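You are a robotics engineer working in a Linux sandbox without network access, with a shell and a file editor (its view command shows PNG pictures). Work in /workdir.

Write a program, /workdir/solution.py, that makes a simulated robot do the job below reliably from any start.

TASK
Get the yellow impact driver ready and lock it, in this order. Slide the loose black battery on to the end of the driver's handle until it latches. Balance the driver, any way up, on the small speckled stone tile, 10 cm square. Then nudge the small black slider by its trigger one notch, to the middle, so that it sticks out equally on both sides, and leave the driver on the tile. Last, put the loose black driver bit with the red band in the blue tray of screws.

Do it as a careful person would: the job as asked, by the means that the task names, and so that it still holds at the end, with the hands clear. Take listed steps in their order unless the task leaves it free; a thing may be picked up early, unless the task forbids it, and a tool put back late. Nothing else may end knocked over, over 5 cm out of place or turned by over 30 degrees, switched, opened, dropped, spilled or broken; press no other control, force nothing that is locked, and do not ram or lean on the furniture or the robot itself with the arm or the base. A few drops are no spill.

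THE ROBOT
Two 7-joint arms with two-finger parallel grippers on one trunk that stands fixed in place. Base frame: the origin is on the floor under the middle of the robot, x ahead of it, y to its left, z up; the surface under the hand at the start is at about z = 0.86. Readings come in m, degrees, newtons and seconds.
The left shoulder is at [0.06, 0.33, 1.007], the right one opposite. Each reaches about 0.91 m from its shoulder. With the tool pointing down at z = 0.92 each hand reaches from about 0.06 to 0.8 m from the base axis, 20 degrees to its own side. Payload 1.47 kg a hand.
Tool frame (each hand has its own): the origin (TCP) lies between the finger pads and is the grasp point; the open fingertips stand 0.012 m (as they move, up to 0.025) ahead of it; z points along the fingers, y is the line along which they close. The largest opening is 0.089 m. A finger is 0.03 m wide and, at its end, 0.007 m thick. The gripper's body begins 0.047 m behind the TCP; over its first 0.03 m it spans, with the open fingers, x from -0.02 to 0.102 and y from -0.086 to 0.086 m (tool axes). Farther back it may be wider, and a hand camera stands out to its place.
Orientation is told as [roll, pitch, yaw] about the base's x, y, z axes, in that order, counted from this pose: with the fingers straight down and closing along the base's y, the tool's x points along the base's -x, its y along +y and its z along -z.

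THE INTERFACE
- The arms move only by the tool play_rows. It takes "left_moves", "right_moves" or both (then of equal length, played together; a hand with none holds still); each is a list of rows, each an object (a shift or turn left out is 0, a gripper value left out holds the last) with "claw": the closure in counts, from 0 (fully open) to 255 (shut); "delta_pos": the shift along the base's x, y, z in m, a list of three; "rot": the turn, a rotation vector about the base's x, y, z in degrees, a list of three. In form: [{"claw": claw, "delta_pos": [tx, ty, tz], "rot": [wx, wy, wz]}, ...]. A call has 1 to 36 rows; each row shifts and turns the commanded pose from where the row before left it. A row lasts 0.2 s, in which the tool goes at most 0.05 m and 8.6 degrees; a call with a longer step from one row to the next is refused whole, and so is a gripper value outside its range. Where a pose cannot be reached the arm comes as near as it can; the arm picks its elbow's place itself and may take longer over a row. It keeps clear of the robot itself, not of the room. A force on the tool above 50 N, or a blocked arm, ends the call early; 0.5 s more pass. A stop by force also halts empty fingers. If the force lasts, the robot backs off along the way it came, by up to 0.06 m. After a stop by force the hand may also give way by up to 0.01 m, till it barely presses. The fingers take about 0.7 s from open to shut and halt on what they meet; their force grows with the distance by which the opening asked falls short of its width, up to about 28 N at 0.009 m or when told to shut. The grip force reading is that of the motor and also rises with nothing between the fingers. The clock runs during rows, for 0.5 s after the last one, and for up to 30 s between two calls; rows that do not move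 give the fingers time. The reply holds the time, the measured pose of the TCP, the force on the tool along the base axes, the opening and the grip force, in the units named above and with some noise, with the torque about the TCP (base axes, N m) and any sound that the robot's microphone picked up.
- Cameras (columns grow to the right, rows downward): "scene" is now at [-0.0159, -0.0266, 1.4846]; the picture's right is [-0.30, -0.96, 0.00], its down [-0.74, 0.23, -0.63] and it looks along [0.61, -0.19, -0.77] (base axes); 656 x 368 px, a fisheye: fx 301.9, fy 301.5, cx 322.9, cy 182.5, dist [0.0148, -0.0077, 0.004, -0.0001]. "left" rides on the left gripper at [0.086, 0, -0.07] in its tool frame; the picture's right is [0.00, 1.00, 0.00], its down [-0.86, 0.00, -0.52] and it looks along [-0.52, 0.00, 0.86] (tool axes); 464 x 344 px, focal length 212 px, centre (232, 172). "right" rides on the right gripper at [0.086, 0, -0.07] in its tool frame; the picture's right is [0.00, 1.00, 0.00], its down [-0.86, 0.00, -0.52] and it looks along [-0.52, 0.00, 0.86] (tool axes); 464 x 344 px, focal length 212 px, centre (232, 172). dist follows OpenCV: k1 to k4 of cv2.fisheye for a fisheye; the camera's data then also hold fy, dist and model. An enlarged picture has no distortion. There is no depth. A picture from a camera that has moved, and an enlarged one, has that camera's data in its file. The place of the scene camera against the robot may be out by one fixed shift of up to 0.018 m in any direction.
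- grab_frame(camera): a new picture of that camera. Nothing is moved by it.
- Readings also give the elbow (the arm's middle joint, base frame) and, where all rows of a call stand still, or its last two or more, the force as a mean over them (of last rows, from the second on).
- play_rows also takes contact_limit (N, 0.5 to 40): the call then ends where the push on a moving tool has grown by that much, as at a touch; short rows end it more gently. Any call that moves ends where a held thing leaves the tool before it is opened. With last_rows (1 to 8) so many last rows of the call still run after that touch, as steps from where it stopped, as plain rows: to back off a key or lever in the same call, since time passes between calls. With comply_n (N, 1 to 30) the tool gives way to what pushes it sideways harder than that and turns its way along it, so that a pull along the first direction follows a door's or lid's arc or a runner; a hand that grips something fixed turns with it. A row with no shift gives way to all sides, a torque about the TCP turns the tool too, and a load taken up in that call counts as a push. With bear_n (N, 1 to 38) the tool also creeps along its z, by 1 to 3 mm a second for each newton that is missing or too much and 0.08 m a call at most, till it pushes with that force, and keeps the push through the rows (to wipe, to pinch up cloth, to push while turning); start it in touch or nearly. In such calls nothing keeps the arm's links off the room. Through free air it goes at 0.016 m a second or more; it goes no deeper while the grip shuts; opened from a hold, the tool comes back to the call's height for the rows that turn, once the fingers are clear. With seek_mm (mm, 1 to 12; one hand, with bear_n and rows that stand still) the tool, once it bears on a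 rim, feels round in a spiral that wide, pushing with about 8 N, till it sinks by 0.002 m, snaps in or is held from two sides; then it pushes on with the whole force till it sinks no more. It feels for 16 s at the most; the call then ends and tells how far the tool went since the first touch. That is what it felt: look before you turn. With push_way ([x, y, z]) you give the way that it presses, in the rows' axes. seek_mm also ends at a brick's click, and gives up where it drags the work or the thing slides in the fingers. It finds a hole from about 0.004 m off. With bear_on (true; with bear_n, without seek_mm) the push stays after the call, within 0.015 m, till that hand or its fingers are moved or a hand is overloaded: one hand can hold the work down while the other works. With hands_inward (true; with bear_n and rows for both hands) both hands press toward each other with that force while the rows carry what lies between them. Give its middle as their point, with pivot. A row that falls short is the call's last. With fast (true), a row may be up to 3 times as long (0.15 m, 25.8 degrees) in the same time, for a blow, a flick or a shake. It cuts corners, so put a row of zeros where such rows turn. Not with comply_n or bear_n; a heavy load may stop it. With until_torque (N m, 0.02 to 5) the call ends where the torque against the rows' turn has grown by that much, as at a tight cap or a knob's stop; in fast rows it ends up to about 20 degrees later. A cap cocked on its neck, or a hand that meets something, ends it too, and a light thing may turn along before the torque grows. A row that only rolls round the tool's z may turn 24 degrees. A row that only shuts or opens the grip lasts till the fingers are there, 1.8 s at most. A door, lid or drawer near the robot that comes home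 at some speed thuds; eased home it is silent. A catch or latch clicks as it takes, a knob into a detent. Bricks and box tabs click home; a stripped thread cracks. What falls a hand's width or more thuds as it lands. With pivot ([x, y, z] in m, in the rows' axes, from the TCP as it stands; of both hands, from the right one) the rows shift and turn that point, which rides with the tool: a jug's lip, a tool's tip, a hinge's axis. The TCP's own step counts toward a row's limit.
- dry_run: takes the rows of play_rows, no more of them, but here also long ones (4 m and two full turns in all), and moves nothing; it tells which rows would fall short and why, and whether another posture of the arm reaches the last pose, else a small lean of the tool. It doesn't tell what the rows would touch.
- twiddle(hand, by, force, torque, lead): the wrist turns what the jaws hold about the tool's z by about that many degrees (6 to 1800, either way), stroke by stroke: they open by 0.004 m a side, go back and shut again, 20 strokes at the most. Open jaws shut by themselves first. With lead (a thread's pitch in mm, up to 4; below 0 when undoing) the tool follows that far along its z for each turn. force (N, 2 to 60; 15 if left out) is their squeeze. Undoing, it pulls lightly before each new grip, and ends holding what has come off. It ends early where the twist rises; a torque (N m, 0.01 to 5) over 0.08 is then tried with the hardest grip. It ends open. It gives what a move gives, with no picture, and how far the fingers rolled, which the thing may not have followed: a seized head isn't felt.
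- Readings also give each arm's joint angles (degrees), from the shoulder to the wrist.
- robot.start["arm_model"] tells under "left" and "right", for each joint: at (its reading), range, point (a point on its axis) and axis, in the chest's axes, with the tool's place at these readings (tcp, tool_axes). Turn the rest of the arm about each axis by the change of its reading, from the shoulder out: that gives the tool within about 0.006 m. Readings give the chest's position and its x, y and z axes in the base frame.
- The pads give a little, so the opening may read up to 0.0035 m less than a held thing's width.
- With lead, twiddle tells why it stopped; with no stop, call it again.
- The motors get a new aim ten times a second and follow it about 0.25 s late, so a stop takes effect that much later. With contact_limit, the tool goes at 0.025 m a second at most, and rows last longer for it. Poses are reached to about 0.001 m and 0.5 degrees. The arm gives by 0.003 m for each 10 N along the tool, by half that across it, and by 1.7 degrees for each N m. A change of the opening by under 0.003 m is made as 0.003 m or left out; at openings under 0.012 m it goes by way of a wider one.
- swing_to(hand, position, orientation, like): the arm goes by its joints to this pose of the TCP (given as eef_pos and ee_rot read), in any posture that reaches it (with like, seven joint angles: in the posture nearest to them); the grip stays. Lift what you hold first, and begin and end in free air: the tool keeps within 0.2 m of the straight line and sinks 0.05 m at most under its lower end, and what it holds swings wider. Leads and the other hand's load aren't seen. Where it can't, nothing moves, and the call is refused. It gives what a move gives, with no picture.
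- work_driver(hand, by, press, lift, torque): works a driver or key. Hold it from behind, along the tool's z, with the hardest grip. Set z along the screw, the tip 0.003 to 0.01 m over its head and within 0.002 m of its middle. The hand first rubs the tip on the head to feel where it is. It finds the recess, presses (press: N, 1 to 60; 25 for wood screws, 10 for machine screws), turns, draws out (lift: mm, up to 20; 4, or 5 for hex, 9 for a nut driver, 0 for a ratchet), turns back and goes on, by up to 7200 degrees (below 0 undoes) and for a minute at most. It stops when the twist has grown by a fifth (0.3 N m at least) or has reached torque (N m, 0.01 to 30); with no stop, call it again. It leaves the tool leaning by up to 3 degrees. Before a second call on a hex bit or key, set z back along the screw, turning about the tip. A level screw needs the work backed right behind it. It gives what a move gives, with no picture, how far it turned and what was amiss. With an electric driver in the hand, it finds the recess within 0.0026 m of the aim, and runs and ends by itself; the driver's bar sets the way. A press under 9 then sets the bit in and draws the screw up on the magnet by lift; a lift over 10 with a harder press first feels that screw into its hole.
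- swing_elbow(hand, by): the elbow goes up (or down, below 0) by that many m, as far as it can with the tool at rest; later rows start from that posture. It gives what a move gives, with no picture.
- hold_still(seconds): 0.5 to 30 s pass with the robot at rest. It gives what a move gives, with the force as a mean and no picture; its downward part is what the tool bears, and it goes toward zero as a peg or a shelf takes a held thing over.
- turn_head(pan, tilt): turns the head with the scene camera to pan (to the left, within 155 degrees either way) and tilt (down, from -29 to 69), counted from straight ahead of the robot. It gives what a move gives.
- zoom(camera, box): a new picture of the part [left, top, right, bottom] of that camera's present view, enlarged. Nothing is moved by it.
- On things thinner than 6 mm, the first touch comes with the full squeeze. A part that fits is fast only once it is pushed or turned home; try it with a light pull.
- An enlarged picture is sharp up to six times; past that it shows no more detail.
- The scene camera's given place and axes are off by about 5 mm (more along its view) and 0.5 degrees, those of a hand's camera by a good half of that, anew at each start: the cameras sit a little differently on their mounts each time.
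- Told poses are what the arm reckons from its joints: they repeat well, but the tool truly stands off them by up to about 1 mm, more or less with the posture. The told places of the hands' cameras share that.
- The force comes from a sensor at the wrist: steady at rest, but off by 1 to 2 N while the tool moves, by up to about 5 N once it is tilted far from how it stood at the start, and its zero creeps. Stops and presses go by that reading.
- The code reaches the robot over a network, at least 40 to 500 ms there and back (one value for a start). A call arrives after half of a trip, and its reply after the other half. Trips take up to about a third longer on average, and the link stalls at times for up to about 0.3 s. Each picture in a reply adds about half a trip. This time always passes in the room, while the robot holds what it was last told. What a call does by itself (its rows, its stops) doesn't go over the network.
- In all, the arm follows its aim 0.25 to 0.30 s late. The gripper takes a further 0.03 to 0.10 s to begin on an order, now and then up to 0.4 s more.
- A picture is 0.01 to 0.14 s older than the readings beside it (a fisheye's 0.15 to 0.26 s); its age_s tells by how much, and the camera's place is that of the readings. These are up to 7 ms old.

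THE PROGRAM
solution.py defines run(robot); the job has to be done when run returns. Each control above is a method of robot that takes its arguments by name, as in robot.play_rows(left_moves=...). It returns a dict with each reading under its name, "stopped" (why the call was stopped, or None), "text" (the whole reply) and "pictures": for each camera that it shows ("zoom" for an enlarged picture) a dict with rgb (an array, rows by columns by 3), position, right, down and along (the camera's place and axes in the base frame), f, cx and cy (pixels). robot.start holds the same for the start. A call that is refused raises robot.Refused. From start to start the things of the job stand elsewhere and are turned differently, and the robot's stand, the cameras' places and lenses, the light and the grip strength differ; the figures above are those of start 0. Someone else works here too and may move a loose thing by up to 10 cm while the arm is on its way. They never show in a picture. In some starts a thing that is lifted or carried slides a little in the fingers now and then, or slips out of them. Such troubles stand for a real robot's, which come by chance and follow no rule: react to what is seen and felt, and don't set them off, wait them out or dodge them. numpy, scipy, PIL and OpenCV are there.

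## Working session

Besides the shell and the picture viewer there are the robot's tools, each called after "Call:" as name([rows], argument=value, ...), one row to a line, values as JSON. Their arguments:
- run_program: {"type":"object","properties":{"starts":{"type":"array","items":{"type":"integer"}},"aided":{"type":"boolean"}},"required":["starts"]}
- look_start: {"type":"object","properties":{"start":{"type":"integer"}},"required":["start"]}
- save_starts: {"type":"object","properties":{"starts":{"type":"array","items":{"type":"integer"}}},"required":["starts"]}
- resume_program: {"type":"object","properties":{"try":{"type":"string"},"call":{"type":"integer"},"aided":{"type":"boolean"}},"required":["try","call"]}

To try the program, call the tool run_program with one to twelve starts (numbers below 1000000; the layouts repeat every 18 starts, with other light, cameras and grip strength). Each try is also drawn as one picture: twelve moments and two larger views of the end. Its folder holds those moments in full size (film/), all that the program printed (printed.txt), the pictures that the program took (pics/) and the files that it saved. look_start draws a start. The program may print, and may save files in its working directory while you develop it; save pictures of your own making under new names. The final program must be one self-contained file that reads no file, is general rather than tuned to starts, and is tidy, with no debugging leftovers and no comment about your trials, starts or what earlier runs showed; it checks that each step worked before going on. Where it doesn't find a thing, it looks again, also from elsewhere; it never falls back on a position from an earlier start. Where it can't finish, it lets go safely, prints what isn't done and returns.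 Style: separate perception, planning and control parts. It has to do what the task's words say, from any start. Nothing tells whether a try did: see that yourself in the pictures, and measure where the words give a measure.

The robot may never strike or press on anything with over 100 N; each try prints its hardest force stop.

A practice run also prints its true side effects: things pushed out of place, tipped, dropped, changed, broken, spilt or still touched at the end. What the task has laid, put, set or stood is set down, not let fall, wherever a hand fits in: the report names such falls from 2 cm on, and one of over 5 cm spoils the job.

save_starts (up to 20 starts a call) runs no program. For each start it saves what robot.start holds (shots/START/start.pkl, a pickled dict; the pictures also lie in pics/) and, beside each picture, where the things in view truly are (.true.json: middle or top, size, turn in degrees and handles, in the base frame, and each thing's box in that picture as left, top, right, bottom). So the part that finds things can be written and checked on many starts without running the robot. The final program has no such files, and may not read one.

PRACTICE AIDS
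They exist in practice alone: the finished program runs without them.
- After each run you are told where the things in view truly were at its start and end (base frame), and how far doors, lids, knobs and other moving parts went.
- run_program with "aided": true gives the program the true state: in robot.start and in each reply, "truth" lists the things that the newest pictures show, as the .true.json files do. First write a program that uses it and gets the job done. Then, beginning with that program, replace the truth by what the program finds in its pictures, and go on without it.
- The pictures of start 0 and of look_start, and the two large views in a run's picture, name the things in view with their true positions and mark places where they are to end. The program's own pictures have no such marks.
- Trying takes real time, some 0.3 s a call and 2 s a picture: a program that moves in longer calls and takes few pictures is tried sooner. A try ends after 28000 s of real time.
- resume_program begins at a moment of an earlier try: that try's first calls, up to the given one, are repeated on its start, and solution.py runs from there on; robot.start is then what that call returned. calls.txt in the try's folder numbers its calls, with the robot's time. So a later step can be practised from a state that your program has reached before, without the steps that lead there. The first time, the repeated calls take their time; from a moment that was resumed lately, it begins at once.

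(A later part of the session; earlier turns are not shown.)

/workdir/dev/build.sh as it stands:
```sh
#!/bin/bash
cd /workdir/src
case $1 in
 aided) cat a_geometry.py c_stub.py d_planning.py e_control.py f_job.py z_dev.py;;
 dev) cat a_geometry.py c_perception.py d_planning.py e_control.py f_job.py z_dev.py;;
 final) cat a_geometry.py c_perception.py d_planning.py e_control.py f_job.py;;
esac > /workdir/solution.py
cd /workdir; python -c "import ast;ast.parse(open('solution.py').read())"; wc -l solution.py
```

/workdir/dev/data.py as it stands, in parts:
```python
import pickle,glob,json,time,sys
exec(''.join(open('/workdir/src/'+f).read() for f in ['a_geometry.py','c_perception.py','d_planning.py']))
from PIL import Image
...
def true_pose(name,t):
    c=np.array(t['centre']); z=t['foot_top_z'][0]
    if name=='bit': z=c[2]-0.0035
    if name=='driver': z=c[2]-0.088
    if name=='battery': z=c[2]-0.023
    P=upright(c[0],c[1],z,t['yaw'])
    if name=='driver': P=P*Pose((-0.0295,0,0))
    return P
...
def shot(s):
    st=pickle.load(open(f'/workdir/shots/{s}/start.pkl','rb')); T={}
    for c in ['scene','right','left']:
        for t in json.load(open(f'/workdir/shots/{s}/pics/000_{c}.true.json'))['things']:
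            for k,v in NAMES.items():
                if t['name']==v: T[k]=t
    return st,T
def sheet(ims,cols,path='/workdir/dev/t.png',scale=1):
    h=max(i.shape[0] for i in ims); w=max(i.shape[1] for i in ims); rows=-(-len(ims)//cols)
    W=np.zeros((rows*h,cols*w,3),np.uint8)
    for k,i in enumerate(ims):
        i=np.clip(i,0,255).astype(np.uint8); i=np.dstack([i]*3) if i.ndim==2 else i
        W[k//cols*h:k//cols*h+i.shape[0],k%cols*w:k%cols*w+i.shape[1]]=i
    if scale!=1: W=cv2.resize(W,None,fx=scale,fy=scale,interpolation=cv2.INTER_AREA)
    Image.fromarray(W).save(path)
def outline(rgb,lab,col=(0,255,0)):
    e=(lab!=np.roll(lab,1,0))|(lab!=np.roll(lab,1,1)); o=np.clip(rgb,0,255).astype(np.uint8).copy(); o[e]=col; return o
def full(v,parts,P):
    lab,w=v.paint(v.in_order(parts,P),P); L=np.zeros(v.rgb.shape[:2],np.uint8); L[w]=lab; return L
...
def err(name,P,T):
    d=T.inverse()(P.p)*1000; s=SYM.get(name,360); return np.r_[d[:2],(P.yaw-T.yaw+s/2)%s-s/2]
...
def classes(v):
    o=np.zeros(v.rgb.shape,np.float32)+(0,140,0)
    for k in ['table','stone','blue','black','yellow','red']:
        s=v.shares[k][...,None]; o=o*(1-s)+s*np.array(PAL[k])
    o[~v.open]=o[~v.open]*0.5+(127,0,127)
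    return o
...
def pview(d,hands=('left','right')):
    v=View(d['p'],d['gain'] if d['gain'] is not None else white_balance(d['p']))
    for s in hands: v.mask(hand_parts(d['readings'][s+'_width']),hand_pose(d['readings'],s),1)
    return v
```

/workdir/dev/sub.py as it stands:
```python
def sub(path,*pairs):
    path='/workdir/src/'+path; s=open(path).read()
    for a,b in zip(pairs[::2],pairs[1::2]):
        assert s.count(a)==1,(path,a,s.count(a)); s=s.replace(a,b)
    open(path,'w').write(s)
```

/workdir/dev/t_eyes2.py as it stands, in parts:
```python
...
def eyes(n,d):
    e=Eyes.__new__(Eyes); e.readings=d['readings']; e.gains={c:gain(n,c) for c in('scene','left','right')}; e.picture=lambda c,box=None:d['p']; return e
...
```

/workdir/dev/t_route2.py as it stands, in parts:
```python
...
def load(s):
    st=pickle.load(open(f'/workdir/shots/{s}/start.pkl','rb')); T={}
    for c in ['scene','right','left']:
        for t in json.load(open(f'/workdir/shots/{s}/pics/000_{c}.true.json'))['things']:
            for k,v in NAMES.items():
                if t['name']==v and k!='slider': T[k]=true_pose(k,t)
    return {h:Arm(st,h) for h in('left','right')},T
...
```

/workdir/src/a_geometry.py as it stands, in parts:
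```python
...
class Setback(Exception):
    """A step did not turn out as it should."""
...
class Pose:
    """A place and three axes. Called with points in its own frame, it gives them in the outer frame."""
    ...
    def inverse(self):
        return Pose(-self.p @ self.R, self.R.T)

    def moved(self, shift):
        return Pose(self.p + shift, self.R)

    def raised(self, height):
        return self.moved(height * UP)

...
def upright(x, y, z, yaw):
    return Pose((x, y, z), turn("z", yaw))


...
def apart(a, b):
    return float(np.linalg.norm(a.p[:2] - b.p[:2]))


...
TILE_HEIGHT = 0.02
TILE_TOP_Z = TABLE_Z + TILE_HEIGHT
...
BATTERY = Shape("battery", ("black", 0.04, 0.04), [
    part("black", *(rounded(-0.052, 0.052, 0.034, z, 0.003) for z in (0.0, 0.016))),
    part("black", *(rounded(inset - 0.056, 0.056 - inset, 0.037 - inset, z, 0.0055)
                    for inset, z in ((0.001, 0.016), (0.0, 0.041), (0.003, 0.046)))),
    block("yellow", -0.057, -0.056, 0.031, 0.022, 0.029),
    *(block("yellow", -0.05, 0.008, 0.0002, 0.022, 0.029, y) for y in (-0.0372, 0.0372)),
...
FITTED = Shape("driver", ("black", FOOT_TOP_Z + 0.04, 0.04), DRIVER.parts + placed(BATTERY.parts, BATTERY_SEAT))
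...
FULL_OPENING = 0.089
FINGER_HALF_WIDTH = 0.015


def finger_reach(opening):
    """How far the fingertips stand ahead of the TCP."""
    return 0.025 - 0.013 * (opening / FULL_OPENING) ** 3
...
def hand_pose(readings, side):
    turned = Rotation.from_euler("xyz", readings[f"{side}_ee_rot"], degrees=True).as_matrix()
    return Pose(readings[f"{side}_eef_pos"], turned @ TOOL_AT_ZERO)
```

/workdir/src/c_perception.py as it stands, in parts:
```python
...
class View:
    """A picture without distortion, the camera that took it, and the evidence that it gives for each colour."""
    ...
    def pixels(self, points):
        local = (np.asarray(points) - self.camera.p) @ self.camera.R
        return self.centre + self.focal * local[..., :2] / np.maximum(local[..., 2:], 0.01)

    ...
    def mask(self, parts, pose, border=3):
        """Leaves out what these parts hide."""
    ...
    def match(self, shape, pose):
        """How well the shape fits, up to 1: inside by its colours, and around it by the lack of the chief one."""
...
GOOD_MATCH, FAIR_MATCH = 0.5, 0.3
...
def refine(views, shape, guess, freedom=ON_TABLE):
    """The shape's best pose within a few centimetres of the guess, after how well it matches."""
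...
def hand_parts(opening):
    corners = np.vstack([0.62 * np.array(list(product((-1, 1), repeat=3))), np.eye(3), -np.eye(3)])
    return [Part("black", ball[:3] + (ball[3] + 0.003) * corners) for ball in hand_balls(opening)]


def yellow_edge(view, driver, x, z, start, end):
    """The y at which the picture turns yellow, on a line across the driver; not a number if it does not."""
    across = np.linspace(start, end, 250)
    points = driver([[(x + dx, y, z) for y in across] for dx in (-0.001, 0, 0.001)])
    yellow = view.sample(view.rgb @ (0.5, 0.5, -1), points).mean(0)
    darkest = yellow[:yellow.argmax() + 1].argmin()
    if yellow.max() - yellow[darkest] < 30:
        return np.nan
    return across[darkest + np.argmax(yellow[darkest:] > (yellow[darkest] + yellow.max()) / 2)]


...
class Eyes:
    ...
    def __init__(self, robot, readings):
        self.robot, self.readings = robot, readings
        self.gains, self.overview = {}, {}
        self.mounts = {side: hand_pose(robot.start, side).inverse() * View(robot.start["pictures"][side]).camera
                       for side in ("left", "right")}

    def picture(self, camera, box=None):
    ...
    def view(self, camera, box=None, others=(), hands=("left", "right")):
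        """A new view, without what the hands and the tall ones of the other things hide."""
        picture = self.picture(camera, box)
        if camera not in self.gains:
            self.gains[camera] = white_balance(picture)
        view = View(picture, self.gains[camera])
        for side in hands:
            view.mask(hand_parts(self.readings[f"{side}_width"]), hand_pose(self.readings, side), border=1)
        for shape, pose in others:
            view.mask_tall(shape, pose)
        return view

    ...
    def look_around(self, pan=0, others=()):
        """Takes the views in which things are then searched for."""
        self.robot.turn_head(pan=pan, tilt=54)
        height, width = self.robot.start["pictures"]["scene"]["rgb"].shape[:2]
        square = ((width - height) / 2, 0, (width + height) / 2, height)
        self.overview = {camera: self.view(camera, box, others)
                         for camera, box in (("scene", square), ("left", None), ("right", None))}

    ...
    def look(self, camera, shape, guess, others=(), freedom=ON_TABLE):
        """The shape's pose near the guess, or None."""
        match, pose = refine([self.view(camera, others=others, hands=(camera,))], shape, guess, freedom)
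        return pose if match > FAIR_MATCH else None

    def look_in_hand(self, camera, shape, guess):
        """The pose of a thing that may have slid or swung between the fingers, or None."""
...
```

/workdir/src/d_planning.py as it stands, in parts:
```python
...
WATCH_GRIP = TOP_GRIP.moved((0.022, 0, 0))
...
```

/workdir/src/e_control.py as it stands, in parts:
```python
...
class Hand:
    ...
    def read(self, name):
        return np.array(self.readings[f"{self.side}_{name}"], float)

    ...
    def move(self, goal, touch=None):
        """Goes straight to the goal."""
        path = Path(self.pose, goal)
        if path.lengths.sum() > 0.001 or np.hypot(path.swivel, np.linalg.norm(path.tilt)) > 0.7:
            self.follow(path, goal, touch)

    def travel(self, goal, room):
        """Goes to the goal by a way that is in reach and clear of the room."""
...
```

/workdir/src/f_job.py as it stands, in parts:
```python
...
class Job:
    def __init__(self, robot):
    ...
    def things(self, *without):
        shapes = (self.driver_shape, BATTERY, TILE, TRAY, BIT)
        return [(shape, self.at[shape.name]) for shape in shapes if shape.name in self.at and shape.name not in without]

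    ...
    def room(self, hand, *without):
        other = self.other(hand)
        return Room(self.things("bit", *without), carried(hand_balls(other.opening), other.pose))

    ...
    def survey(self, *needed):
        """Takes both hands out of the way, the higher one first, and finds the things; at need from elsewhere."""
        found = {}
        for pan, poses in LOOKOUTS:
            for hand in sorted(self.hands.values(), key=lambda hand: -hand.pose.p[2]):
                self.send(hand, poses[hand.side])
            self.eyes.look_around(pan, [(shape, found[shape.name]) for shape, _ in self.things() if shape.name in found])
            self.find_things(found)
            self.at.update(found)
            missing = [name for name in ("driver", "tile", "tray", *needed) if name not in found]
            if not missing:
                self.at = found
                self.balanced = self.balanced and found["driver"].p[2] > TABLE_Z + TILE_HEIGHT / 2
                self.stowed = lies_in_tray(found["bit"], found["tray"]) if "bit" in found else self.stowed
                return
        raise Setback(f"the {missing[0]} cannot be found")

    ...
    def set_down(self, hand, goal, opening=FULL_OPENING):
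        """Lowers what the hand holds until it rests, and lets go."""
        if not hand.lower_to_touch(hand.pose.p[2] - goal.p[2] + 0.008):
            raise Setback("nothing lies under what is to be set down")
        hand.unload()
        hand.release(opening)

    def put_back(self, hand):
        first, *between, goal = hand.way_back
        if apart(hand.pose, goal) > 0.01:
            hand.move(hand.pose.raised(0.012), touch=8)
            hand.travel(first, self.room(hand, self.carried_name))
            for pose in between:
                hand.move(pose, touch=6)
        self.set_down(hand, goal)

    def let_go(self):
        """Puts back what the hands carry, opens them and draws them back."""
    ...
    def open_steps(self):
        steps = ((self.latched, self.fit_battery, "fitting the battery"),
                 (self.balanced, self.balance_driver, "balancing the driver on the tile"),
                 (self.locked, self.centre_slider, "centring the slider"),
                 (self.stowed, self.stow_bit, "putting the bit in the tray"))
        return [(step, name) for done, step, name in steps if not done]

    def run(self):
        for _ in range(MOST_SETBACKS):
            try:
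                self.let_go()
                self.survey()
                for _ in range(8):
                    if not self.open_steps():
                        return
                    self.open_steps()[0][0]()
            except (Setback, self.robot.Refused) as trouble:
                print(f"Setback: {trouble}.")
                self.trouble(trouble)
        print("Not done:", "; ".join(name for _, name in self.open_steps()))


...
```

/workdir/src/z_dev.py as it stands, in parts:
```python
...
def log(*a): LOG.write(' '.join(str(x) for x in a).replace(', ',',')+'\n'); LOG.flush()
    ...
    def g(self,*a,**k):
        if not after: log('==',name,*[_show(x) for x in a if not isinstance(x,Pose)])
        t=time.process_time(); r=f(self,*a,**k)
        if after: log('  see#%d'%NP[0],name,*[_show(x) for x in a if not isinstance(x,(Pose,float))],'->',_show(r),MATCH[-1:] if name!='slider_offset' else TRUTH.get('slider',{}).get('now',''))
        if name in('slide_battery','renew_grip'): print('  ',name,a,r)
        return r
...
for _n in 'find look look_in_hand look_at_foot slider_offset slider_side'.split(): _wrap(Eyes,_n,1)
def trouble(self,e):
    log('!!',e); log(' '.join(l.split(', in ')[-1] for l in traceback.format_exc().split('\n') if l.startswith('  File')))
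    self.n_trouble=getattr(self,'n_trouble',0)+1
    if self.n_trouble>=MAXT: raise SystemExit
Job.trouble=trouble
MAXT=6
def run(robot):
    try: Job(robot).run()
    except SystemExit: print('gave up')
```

View /workdir/dev/t.png

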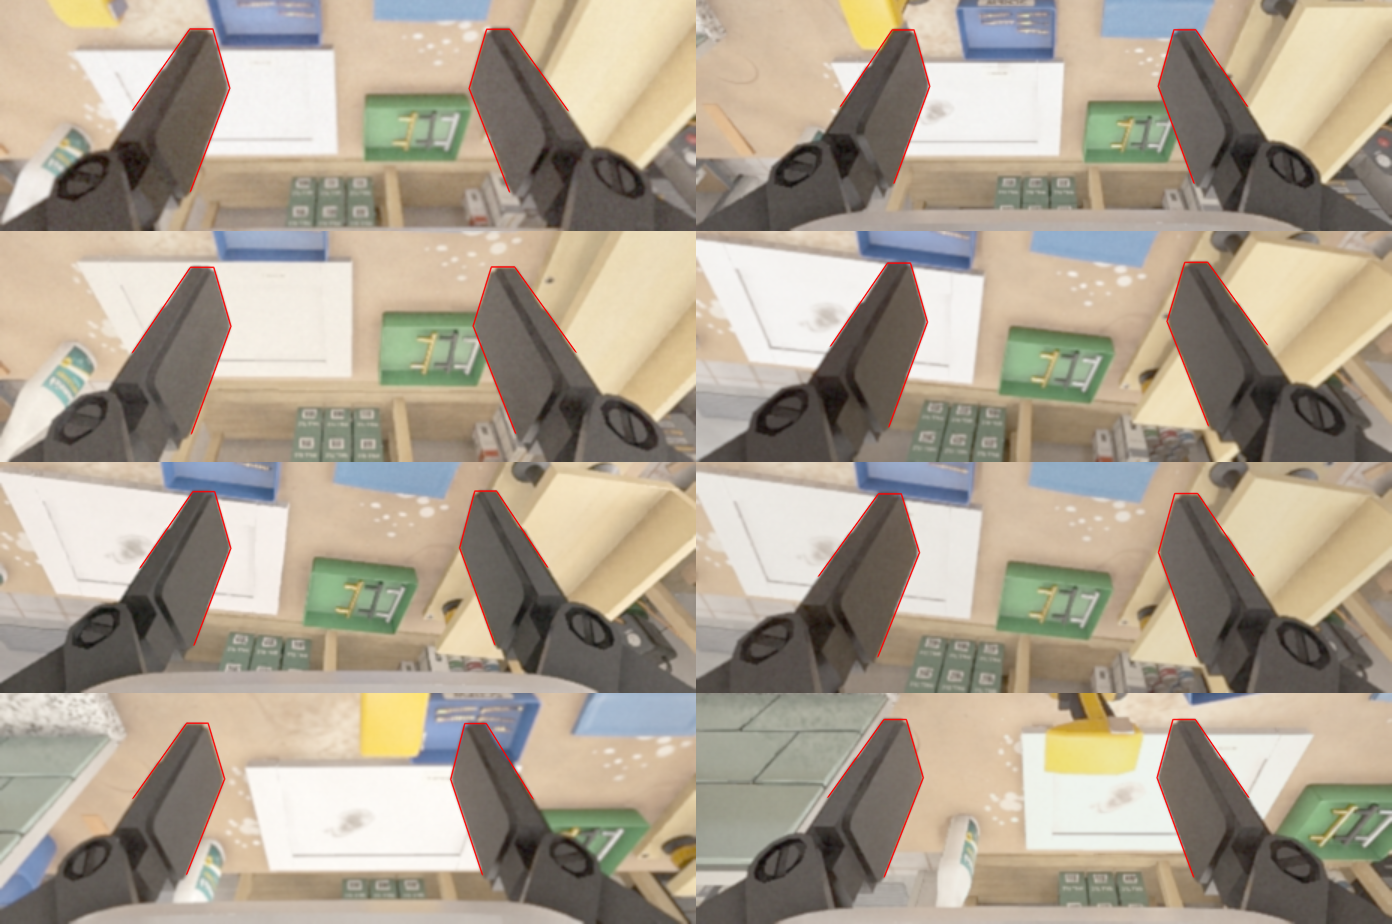

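```bash
cd /workdir; cat > /tmp/e.py <<'EOF'
exec(open('/workdir/dev/sub.py').read())
sub('c_perception.py','''def yellow_edge(view''','''def mount_error(view, hand, opening):
    """How far a hand's camera stands from its told place, along the tool's axes, judged by the open fingers."""
    bright = view.rgb.max(-1)

    def contrast(error):
        total = 0
        for side in (-1, 1):
            corners = view.pixels(hand((FINGER_OUTLINE + (0, opening / 2, 0)) * (1, side, 1) - error))
            along = np.diff(corners, axis=0)
            outward = 1.5 * side * along[:, ::-1] * (-1, 1) / np.linalg.norm(along, axis=1, keepdims=True)
            edge = np.linspace(corners[:-1], corners[1:], 14)[1:-1]
            outside, inside = (cv2.remap(bright, np.float32(points), None, cv2.INTER_LINEAR)
                               for points in (edge + outward, edge - outward))
            total += (outside - inside).sum()
        return total

    rough = max(np.array(list(product(np.arange(-0.009, 0.0091, 0.0015), repeat=3))), key=contrast)
    simplex = rough + 0.001 * np.vstack([np.zeros(3), np.eye(3)])
    return minimize(lambda error: -contrast(error), rough, method="Nelder-Mead",
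                    options={"initial_simplex": simplex, "xatol": 0.00005, "fatol": np.inf}).x


def yellow_edge(view''')
sub('a_geometry.py','''FINGER_HALF_WIDTH = 0.015
''','''FINGER_HALF_WIDTH = 0.015
# The outline of an open finger as its hand's camera sees it, in the tool's frame, with y counted from its pad.
FINGER_OUTLINE = np.array([(0.015, 0.009, -0.02), (0.0153, 0.0075, 0.0097), (0.0153, 0, 0.0097),
                           (-0.0135, 0, 0.0097), (-0.0138, 0, -0.025)])
''')
sub('c_perception.py','''        self.gains, self.overview = {}, {}
        self.mounts = {side: hand_pose(robot.start, side).inverse() * View(robot.start["pictures"][side]).camera
                       for side in ("left", "right")}
''','''        self.gains, self.overview, self.mounts, self.mount_errors = {}, {}, {}, {}
        for side in ("left", "right"):
            hand, view = hand_pose(robot.start, side), View(robot.start["pictures"][side])
            self.mounts[side] = hand.inverse() * view.camera
            self.mount_errors[side] = mount_error(view, hand, robot.start[f"{side}_width"])
''')
sub('c_perception.py','''        view = View(picture, self.gains[camera])
        for side in hands:''','''        view = View(picture, self.gains[camera])
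        if camera in self.mount_errors:
            view.camera = view.camera.moved(hand_pose(self.readings, camera).R @ self.mount_errors[camera])
        for side in hands:''')
EOF
python /tmp/e.py; cat > dev/t_f4.py <<'EOF'
exec(open('/workdir/dev/data.py').read())
D=[(a,b,View(p),Pose(hp,hR),w) for a,b,p,g,hp,hR,w in pickle.load(open('/workdir/dev/fing.pkl','rb'))]
q,E0=pickle.load(open('/workdir/dev/fing_fit.pkl','rb'))
t=time.time(); E={(a,c):mount_error(v,H,w) for a,c,v,H,w in D}; print((time.time()-t)/len(D))
d=np.array([E[k]-E0[k] for k in E])*1e3; print(d.mean(0),d.std(0),abs(d).max(0))
pickle.dump(E,open('/workdir/dev/mount.pkl','wb'))
rows=[]
for r in sorted(glob.glob('/workdir/runs/02[2356]*')):
    r=r.split('/')[-1]; s=int(r.split('start')[1]); st,T=shot(s%18)
    L=[l for l in open(f'/workdir/runs/{r}/log.txt') if 'look left battery' in l][:2]
    out=[]
    for l in L[1:]:
        k=int(l.split('#')[1].split()[0]); d=pickle.load(open(glob.glob(f'/workdir/runs/{r}/p{k:03d}_*')[0],'rb'))
        tr=true_pose('battery',T['battery'])
        for corr in(0,1):
            v=pview(d,())
            H=hand_pose(d['readings'],'left')
            v.camera=v.camera.moved(corr*H.R@E[(f'run{s}','left')]); v.mask(hand_parts(d['readings']['left_width']),H,1)
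            m,P=refine([v],BATTERY,tr); out+=[*err('battery',P,tr),m]
    print(r,np.round(out,2)); rows.append(out)
rows=np.array([r for r in rows if r]); print(rows.mean(0).round(2),rows.std(0).round(2))
EOF
python dev/t_f4.py
```

```text
0.21714089133522727
[0.01447991 0.00178001 0.05436158] [0.06364017 0.03276376 0.10803072] [0.14994704 0.09782742 0.28794985]
022_start18 [ 6.55 -2.62 -0.45  0.84  2.34  0.85 -0.48  0.84]
022_start19 [ 0.86 -0.53 -1.05  0.77  2.15  0.23 -0.54  0.83]
022_start21 [-4.42  1.58 -1.09  0.81  1.64  0.35 -1.13  0.82]
022_start24 [ 4.74 -1.41 -0.67  0.83  2.66  0.37 -1.07  0.82]
023_start20 [ 1.06  1.41 -0.64  0.8   1.32  1.41 -0.66  0.85]
023_start22 [ 0.02 -1.78 -0.31  0.88  1.23  0.14 -0.61  0.88]
023_start23 [-0.26  0.76 -0.27  0.8   2.52  0.35 -0.66  0.82]
023_start28 [-2.62  2.81 -0.31  0.9   0.89  0.35 -0.42  0.91]
023_start29 [ 0.85  0.42 -0.2   0.79  0.94 -0.13  0.1   0.82]
023_start32 [ 1.05 -2.03 -0.6   0.91  1.81  0.6  -0.32  0.9 ]
025_start25 [ 0.27  1.56 -1.08  0.83  2.02  0.56 -0.45  0.88]
025_start26 [ 4.59 -0.02 -1.23  0.7   2.72 -0.03 -0.92  0.78]
025_start40 [-1.22  0.93 -1.18  0.83  1.65 -0.36 -0.52  0.85]
025_start46 [ 4.27 -0.3   0.15  0.84  1.83 -0.53  0.88  0.88]
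025_start47 [ 2.33  0.21 -0.55  0.8   1.98  0.47 -0.13  0.79]
025_start50 [ 3.4  -0.99 -0.48  0.9   0.53 -0.29 -0.29  0.92]
026_start27 [-2.95 -1.98 -0.79  0.81  0.72 -0.09 -1.27  0.83]
026_start30 [ 0.53  0.37 -0.27  0.83  1.51  0.81 -0.83  0.87]
026_start31 [ 1.65  2.38 -0.56  0.83  1.02 -0.16 -1.02  0.83]
026_start33 [ 1.87  0.86 -0.34  0.81  0.36  0.83 -0.41  0.85]
026_start34 [ 1.85  2.58 -0.44  0.87  2.17  1.73 -0.41  0.87]
026_start35 [ 0.66  0.22  0.25  0.7   1.67  0.08 -0.45  0.84]
[ 1.14  0.2  -0.55  0.82  1.62  0.34 -0.53  0.85] [2.56 1.51 0.39 0.05 0.67 0.54 0.45 0.03]
```

```bash
cd /workdir; cat >> dev/data.py <<'EOF'
_ME={}
def cview(n,d,hands=('left','right')):
    r=n.split('/')[0]; c=d['camera']; v=pview(d,())
    if c!='scene':
        if (r,c) not in _ME:
            e=pickle.load(open(sorted(glob.glob(f'/workdir/runs/{r}/p*_look_around_{c}.pkl'))[0],'rb'))
            _ME[r,c]=mount_error(View(e['p']),hand_pose(e['readings'],c),e['readings'][c+'_width'])
        v.camera=v.camera.moved(hand_pose(d['readings'],c).R@_ME[r,c])
    for s in hands: v.mask(hand_parts(d['readings'][s+'_width']),hand_pose(d['readings'],s),1)
    return v
def logged(r,pat):
    for l in open(f'/workdir/runs/{r}/log.txt'):
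        if pat in l and '#' in l:
            k=int(l.split('#')[1].split()[0]); f=glob.glob(f'/workdir/runs/{r}/p{k:03d}_*.pkl')[0]
            yield f.split('runs/')[1][:-4],pickle.load(open(f,'rb')),l
def runs(pat): return [r.split('/')[-1] for r in sorted(glob.glob('/workdir/runs/'+pat))]
EOF
cat > dev/t_f5.py <<'EOF'
exec(open('/workdir/dev/data.py').read())
for r in runs('02[2356]*'):
    for n,d,l in list(logged(r,'look left driver ->'))[:1]:
        H=hand_pose(d['readings'],'left'); g=H*WATCH_GRIP.inverse(); g=upright(*g.p[:2],TILE_TOP_Z,g.yaw); out=[]
        for v in(pview(d,('left',)),cview(n,d,('left',))):
            m,P=refine([v],FITTED,g); out+=[*err('driver',P,g),m]
        out+=[max(v.match(FITTED,g.moved(s)) for s in [(0.02,0,0),(0,0.02,0),(-0.02,0,0),(0,-0.02,0)])]
        print(r,np.round(out,2))
EOF
python dev/t_f5.py
```

```text
022_start18 [-3.05 -0.62  0.21  0.5  -7.65  2.81 -0.12  0.49  0.02]
022_start19 [ 3.22 -1.54  0.77  0.57  2.34 -0.22  0.36  0.59 -0.16]
022_start21 [-1.01 -0.68 -0.08  0.51  4.15 -1.78 -0.11  0.48 -0.17]
022_start24 [-2.72  0.93 -0.    0.55 -3.97  2.15  0.1   0.56 -0.14]
023_start20 [-1.3   0.63  0.81  0.54 -2.35  0.72  0.19  0.55 -0.04]
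023_start22 [-0.63 -0.03  0.02  0.46  0.43  1.98 -0.06  0.47 -0.18]
023_start23 [-4.49  4.14  0.11  0.47 -0.38  3.05  0.13  0.54 -0.13]
023_start28 [-1.4   4.18 -0.58  0.55  2.51  1.36 -0.64  0.54 -0.12]
023_start29 [ 3.32  2.9   0.35  0.57  1.82  3.48 -0.06  0.59 -0.1 ]
023_start32 [-1.04  0.76  0.52  0.55 -0.19  3.84  0.08  0.56 -0.1 ]
025_start25 [ 0.21  5.11  0.35  0.58  0.62  4.67  0.38  0.59 -0.06]
025_start26 [ 0.89  0.56 -0.59  0.38 -2.35  0.8  -0.29  0.44 -0.08]
025_start40 [-0.36 -1.35 -0.25  0.49  1.28 -1.95 -0.54  0.52 -0.09]
025_start46 [-3.2  -2.48  0.41  0.44 -3.82 -1.8  -0.2   0.51 -0.09]
025_start47 [-1.73  1.25 -0.05  0.48 -2.44  2.13  0.04  0.49 -0.15]
025_start50 [-0.6  -2.    0.28  0.6  -3.94 -1.3   0.27  0.59  0.02]
026_start27 [-2.5   0.24  0.87  0.52  1.03  1.75  0.72  0.51 -0.15]
026_start30 [-3.86 -0.34  0.81  0.43 -1.19 -0.85  0.44  0.47 -0.15]
026_start31 [-4.36  0.04  0.65  0.48 -4.82 -2.34  0.4   0.51 -0.06]
026_start33 [-5.16  0.02  0.09  0.33 -5.6  -0.11  0.56  0.38 -0.12]
026_start34 [-3.72  1.79  0.71  0.58 -3.24  1.01  0.86  0.58 -0.12]
026_start35 [-9.24  0.38  0.69  0.28 -4.22 -1.02  0.18  0.51 -0.06]
```

```bash
cd /workdir; cat > dev/t_f6.py <<'EOF'
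exec(open('/workdir/dev/data.py').read())
ims=[]
for r in ['026_start33','025_start26','022_start18']:
    for n,d,l in list(logged(r,'look left driver ->'))[:1]:
        H=hand_pose(d['readings'],'left'); g=H*WATCH_GRIP.inverse(); g=upright(*g.p[:2],TILE_TOP_Z,g.yaw); out=[]
        v=cview(n,d,('left',)); m,P=refine([v],FITTED,g)
        ims+=[outline(v.rgb,full(v,FITTED.parts,P)),classes(v)]
sheet(ims,2)
EOF
python dev/t_f6.py
```

```text
(no output)
```

View /workdir/dev/t.png

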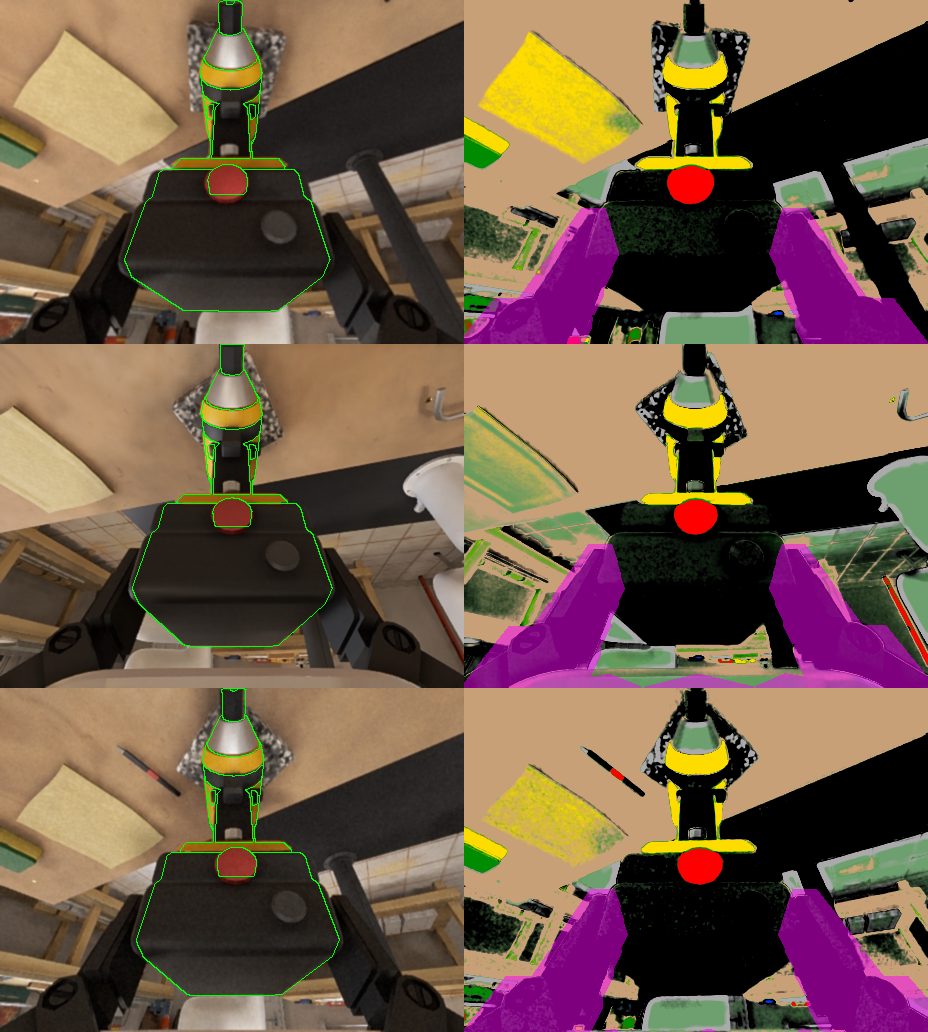

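```bash
cd /workdir; cat > /tmp/e.py <<'EOF'
exec(open('/workdir/dev/sub.py').read())
sub('c_perception.py','''        return pose if match > FAIR_MATCH else None

    def look_in_hand''','''        # With its battery on top, the driver is seen against dark ground, which costs it much of its match.
        return pose if match > (FAIR_MATCH / 2 if shape is FITTED else FAIR_MATCH) else None

    def look_in_hand''')
sub('f_job.py','''        first, *between, goal = hand.way_back
        if apart(hand.pose, goal) > 0.01:
            hand.move(hand.pose.raised(0.012), touch=8)
            hand.travel(first, self.room(hand, self.carried_name))
            for pose in between:
                hand.move(pose, touch=6)
        self.set_down(hand, goal)
''','''        """Sets what the hand carries down where it was taken, or failing that straight below."""
        first, *between, goal = hand.way_back
        if apart(hand.pose, goal) > 0.01:
            with suppress(Setback):
                hand.move(hand.pose.raised(0.012), touch=8)
                hand.travel(first, self.room(hand, self.carried_name))
                for pose in between:
                    hand.move(pose, touch=6)
        if hand.holds:
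            self.set_down(hand, goal.raised(-TILE_HEIGHT))
''')
sub('f_job.py','''                    if not self.open_steps():
                        return
''','''                    if not self.open_steps():
                        print("The job is done.")
                        return
''')
sub('f_job.py','''                self.trouble(trouble)
        print(''','''        with suppress(Setback, self.robot.Refused):
            self.let_go()
        print(''')
sub('f_job.py','''            self.eyes.look_around(pan, [(shape, found[shape.name]) for shape, _ in self.things() if shape.name in found])
''','''            known = [(shape, found[shape.name]) for shape, _ in self.things() if shape.name in found]
            self.eyes.look_around(pan, known)
''')
sub('z_dev.py','''def trouble(self,e):
    log('!!',e); log(' '.join(l.split(', in ')[-1] for l in traceback.format_exc().split('\\n') if l.startswith('  File')))
    self.n_trouble=getattr(self,'n_trouble',0)+1
    if self.n_trouble>=MAXT: raise SystemExit
Job.trouble=trouble
MAXT=6
def run(robot):
    try: Job(robot).run()
    except SystemExit: print('gave up')''','''def _sb(self,msg):
    Exception.__init__(self,msg); log('!!',msg); log(' '.join(f.name for f in traceback.extract_stack()[-8:-1] if f.name!='g'))
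Setback.__init__=_sb
MOST_SETBACKS=6
def run(robot):
    job=Job(robot); log('mount',{k:(v*1e3).round(1).tolist() for k,v in job.eyes.mount_errors.items()}); job.run()''')
EOF
python /tmp/e.py; bash dev/build.sh dev
```

```text
1570 solution.py
```

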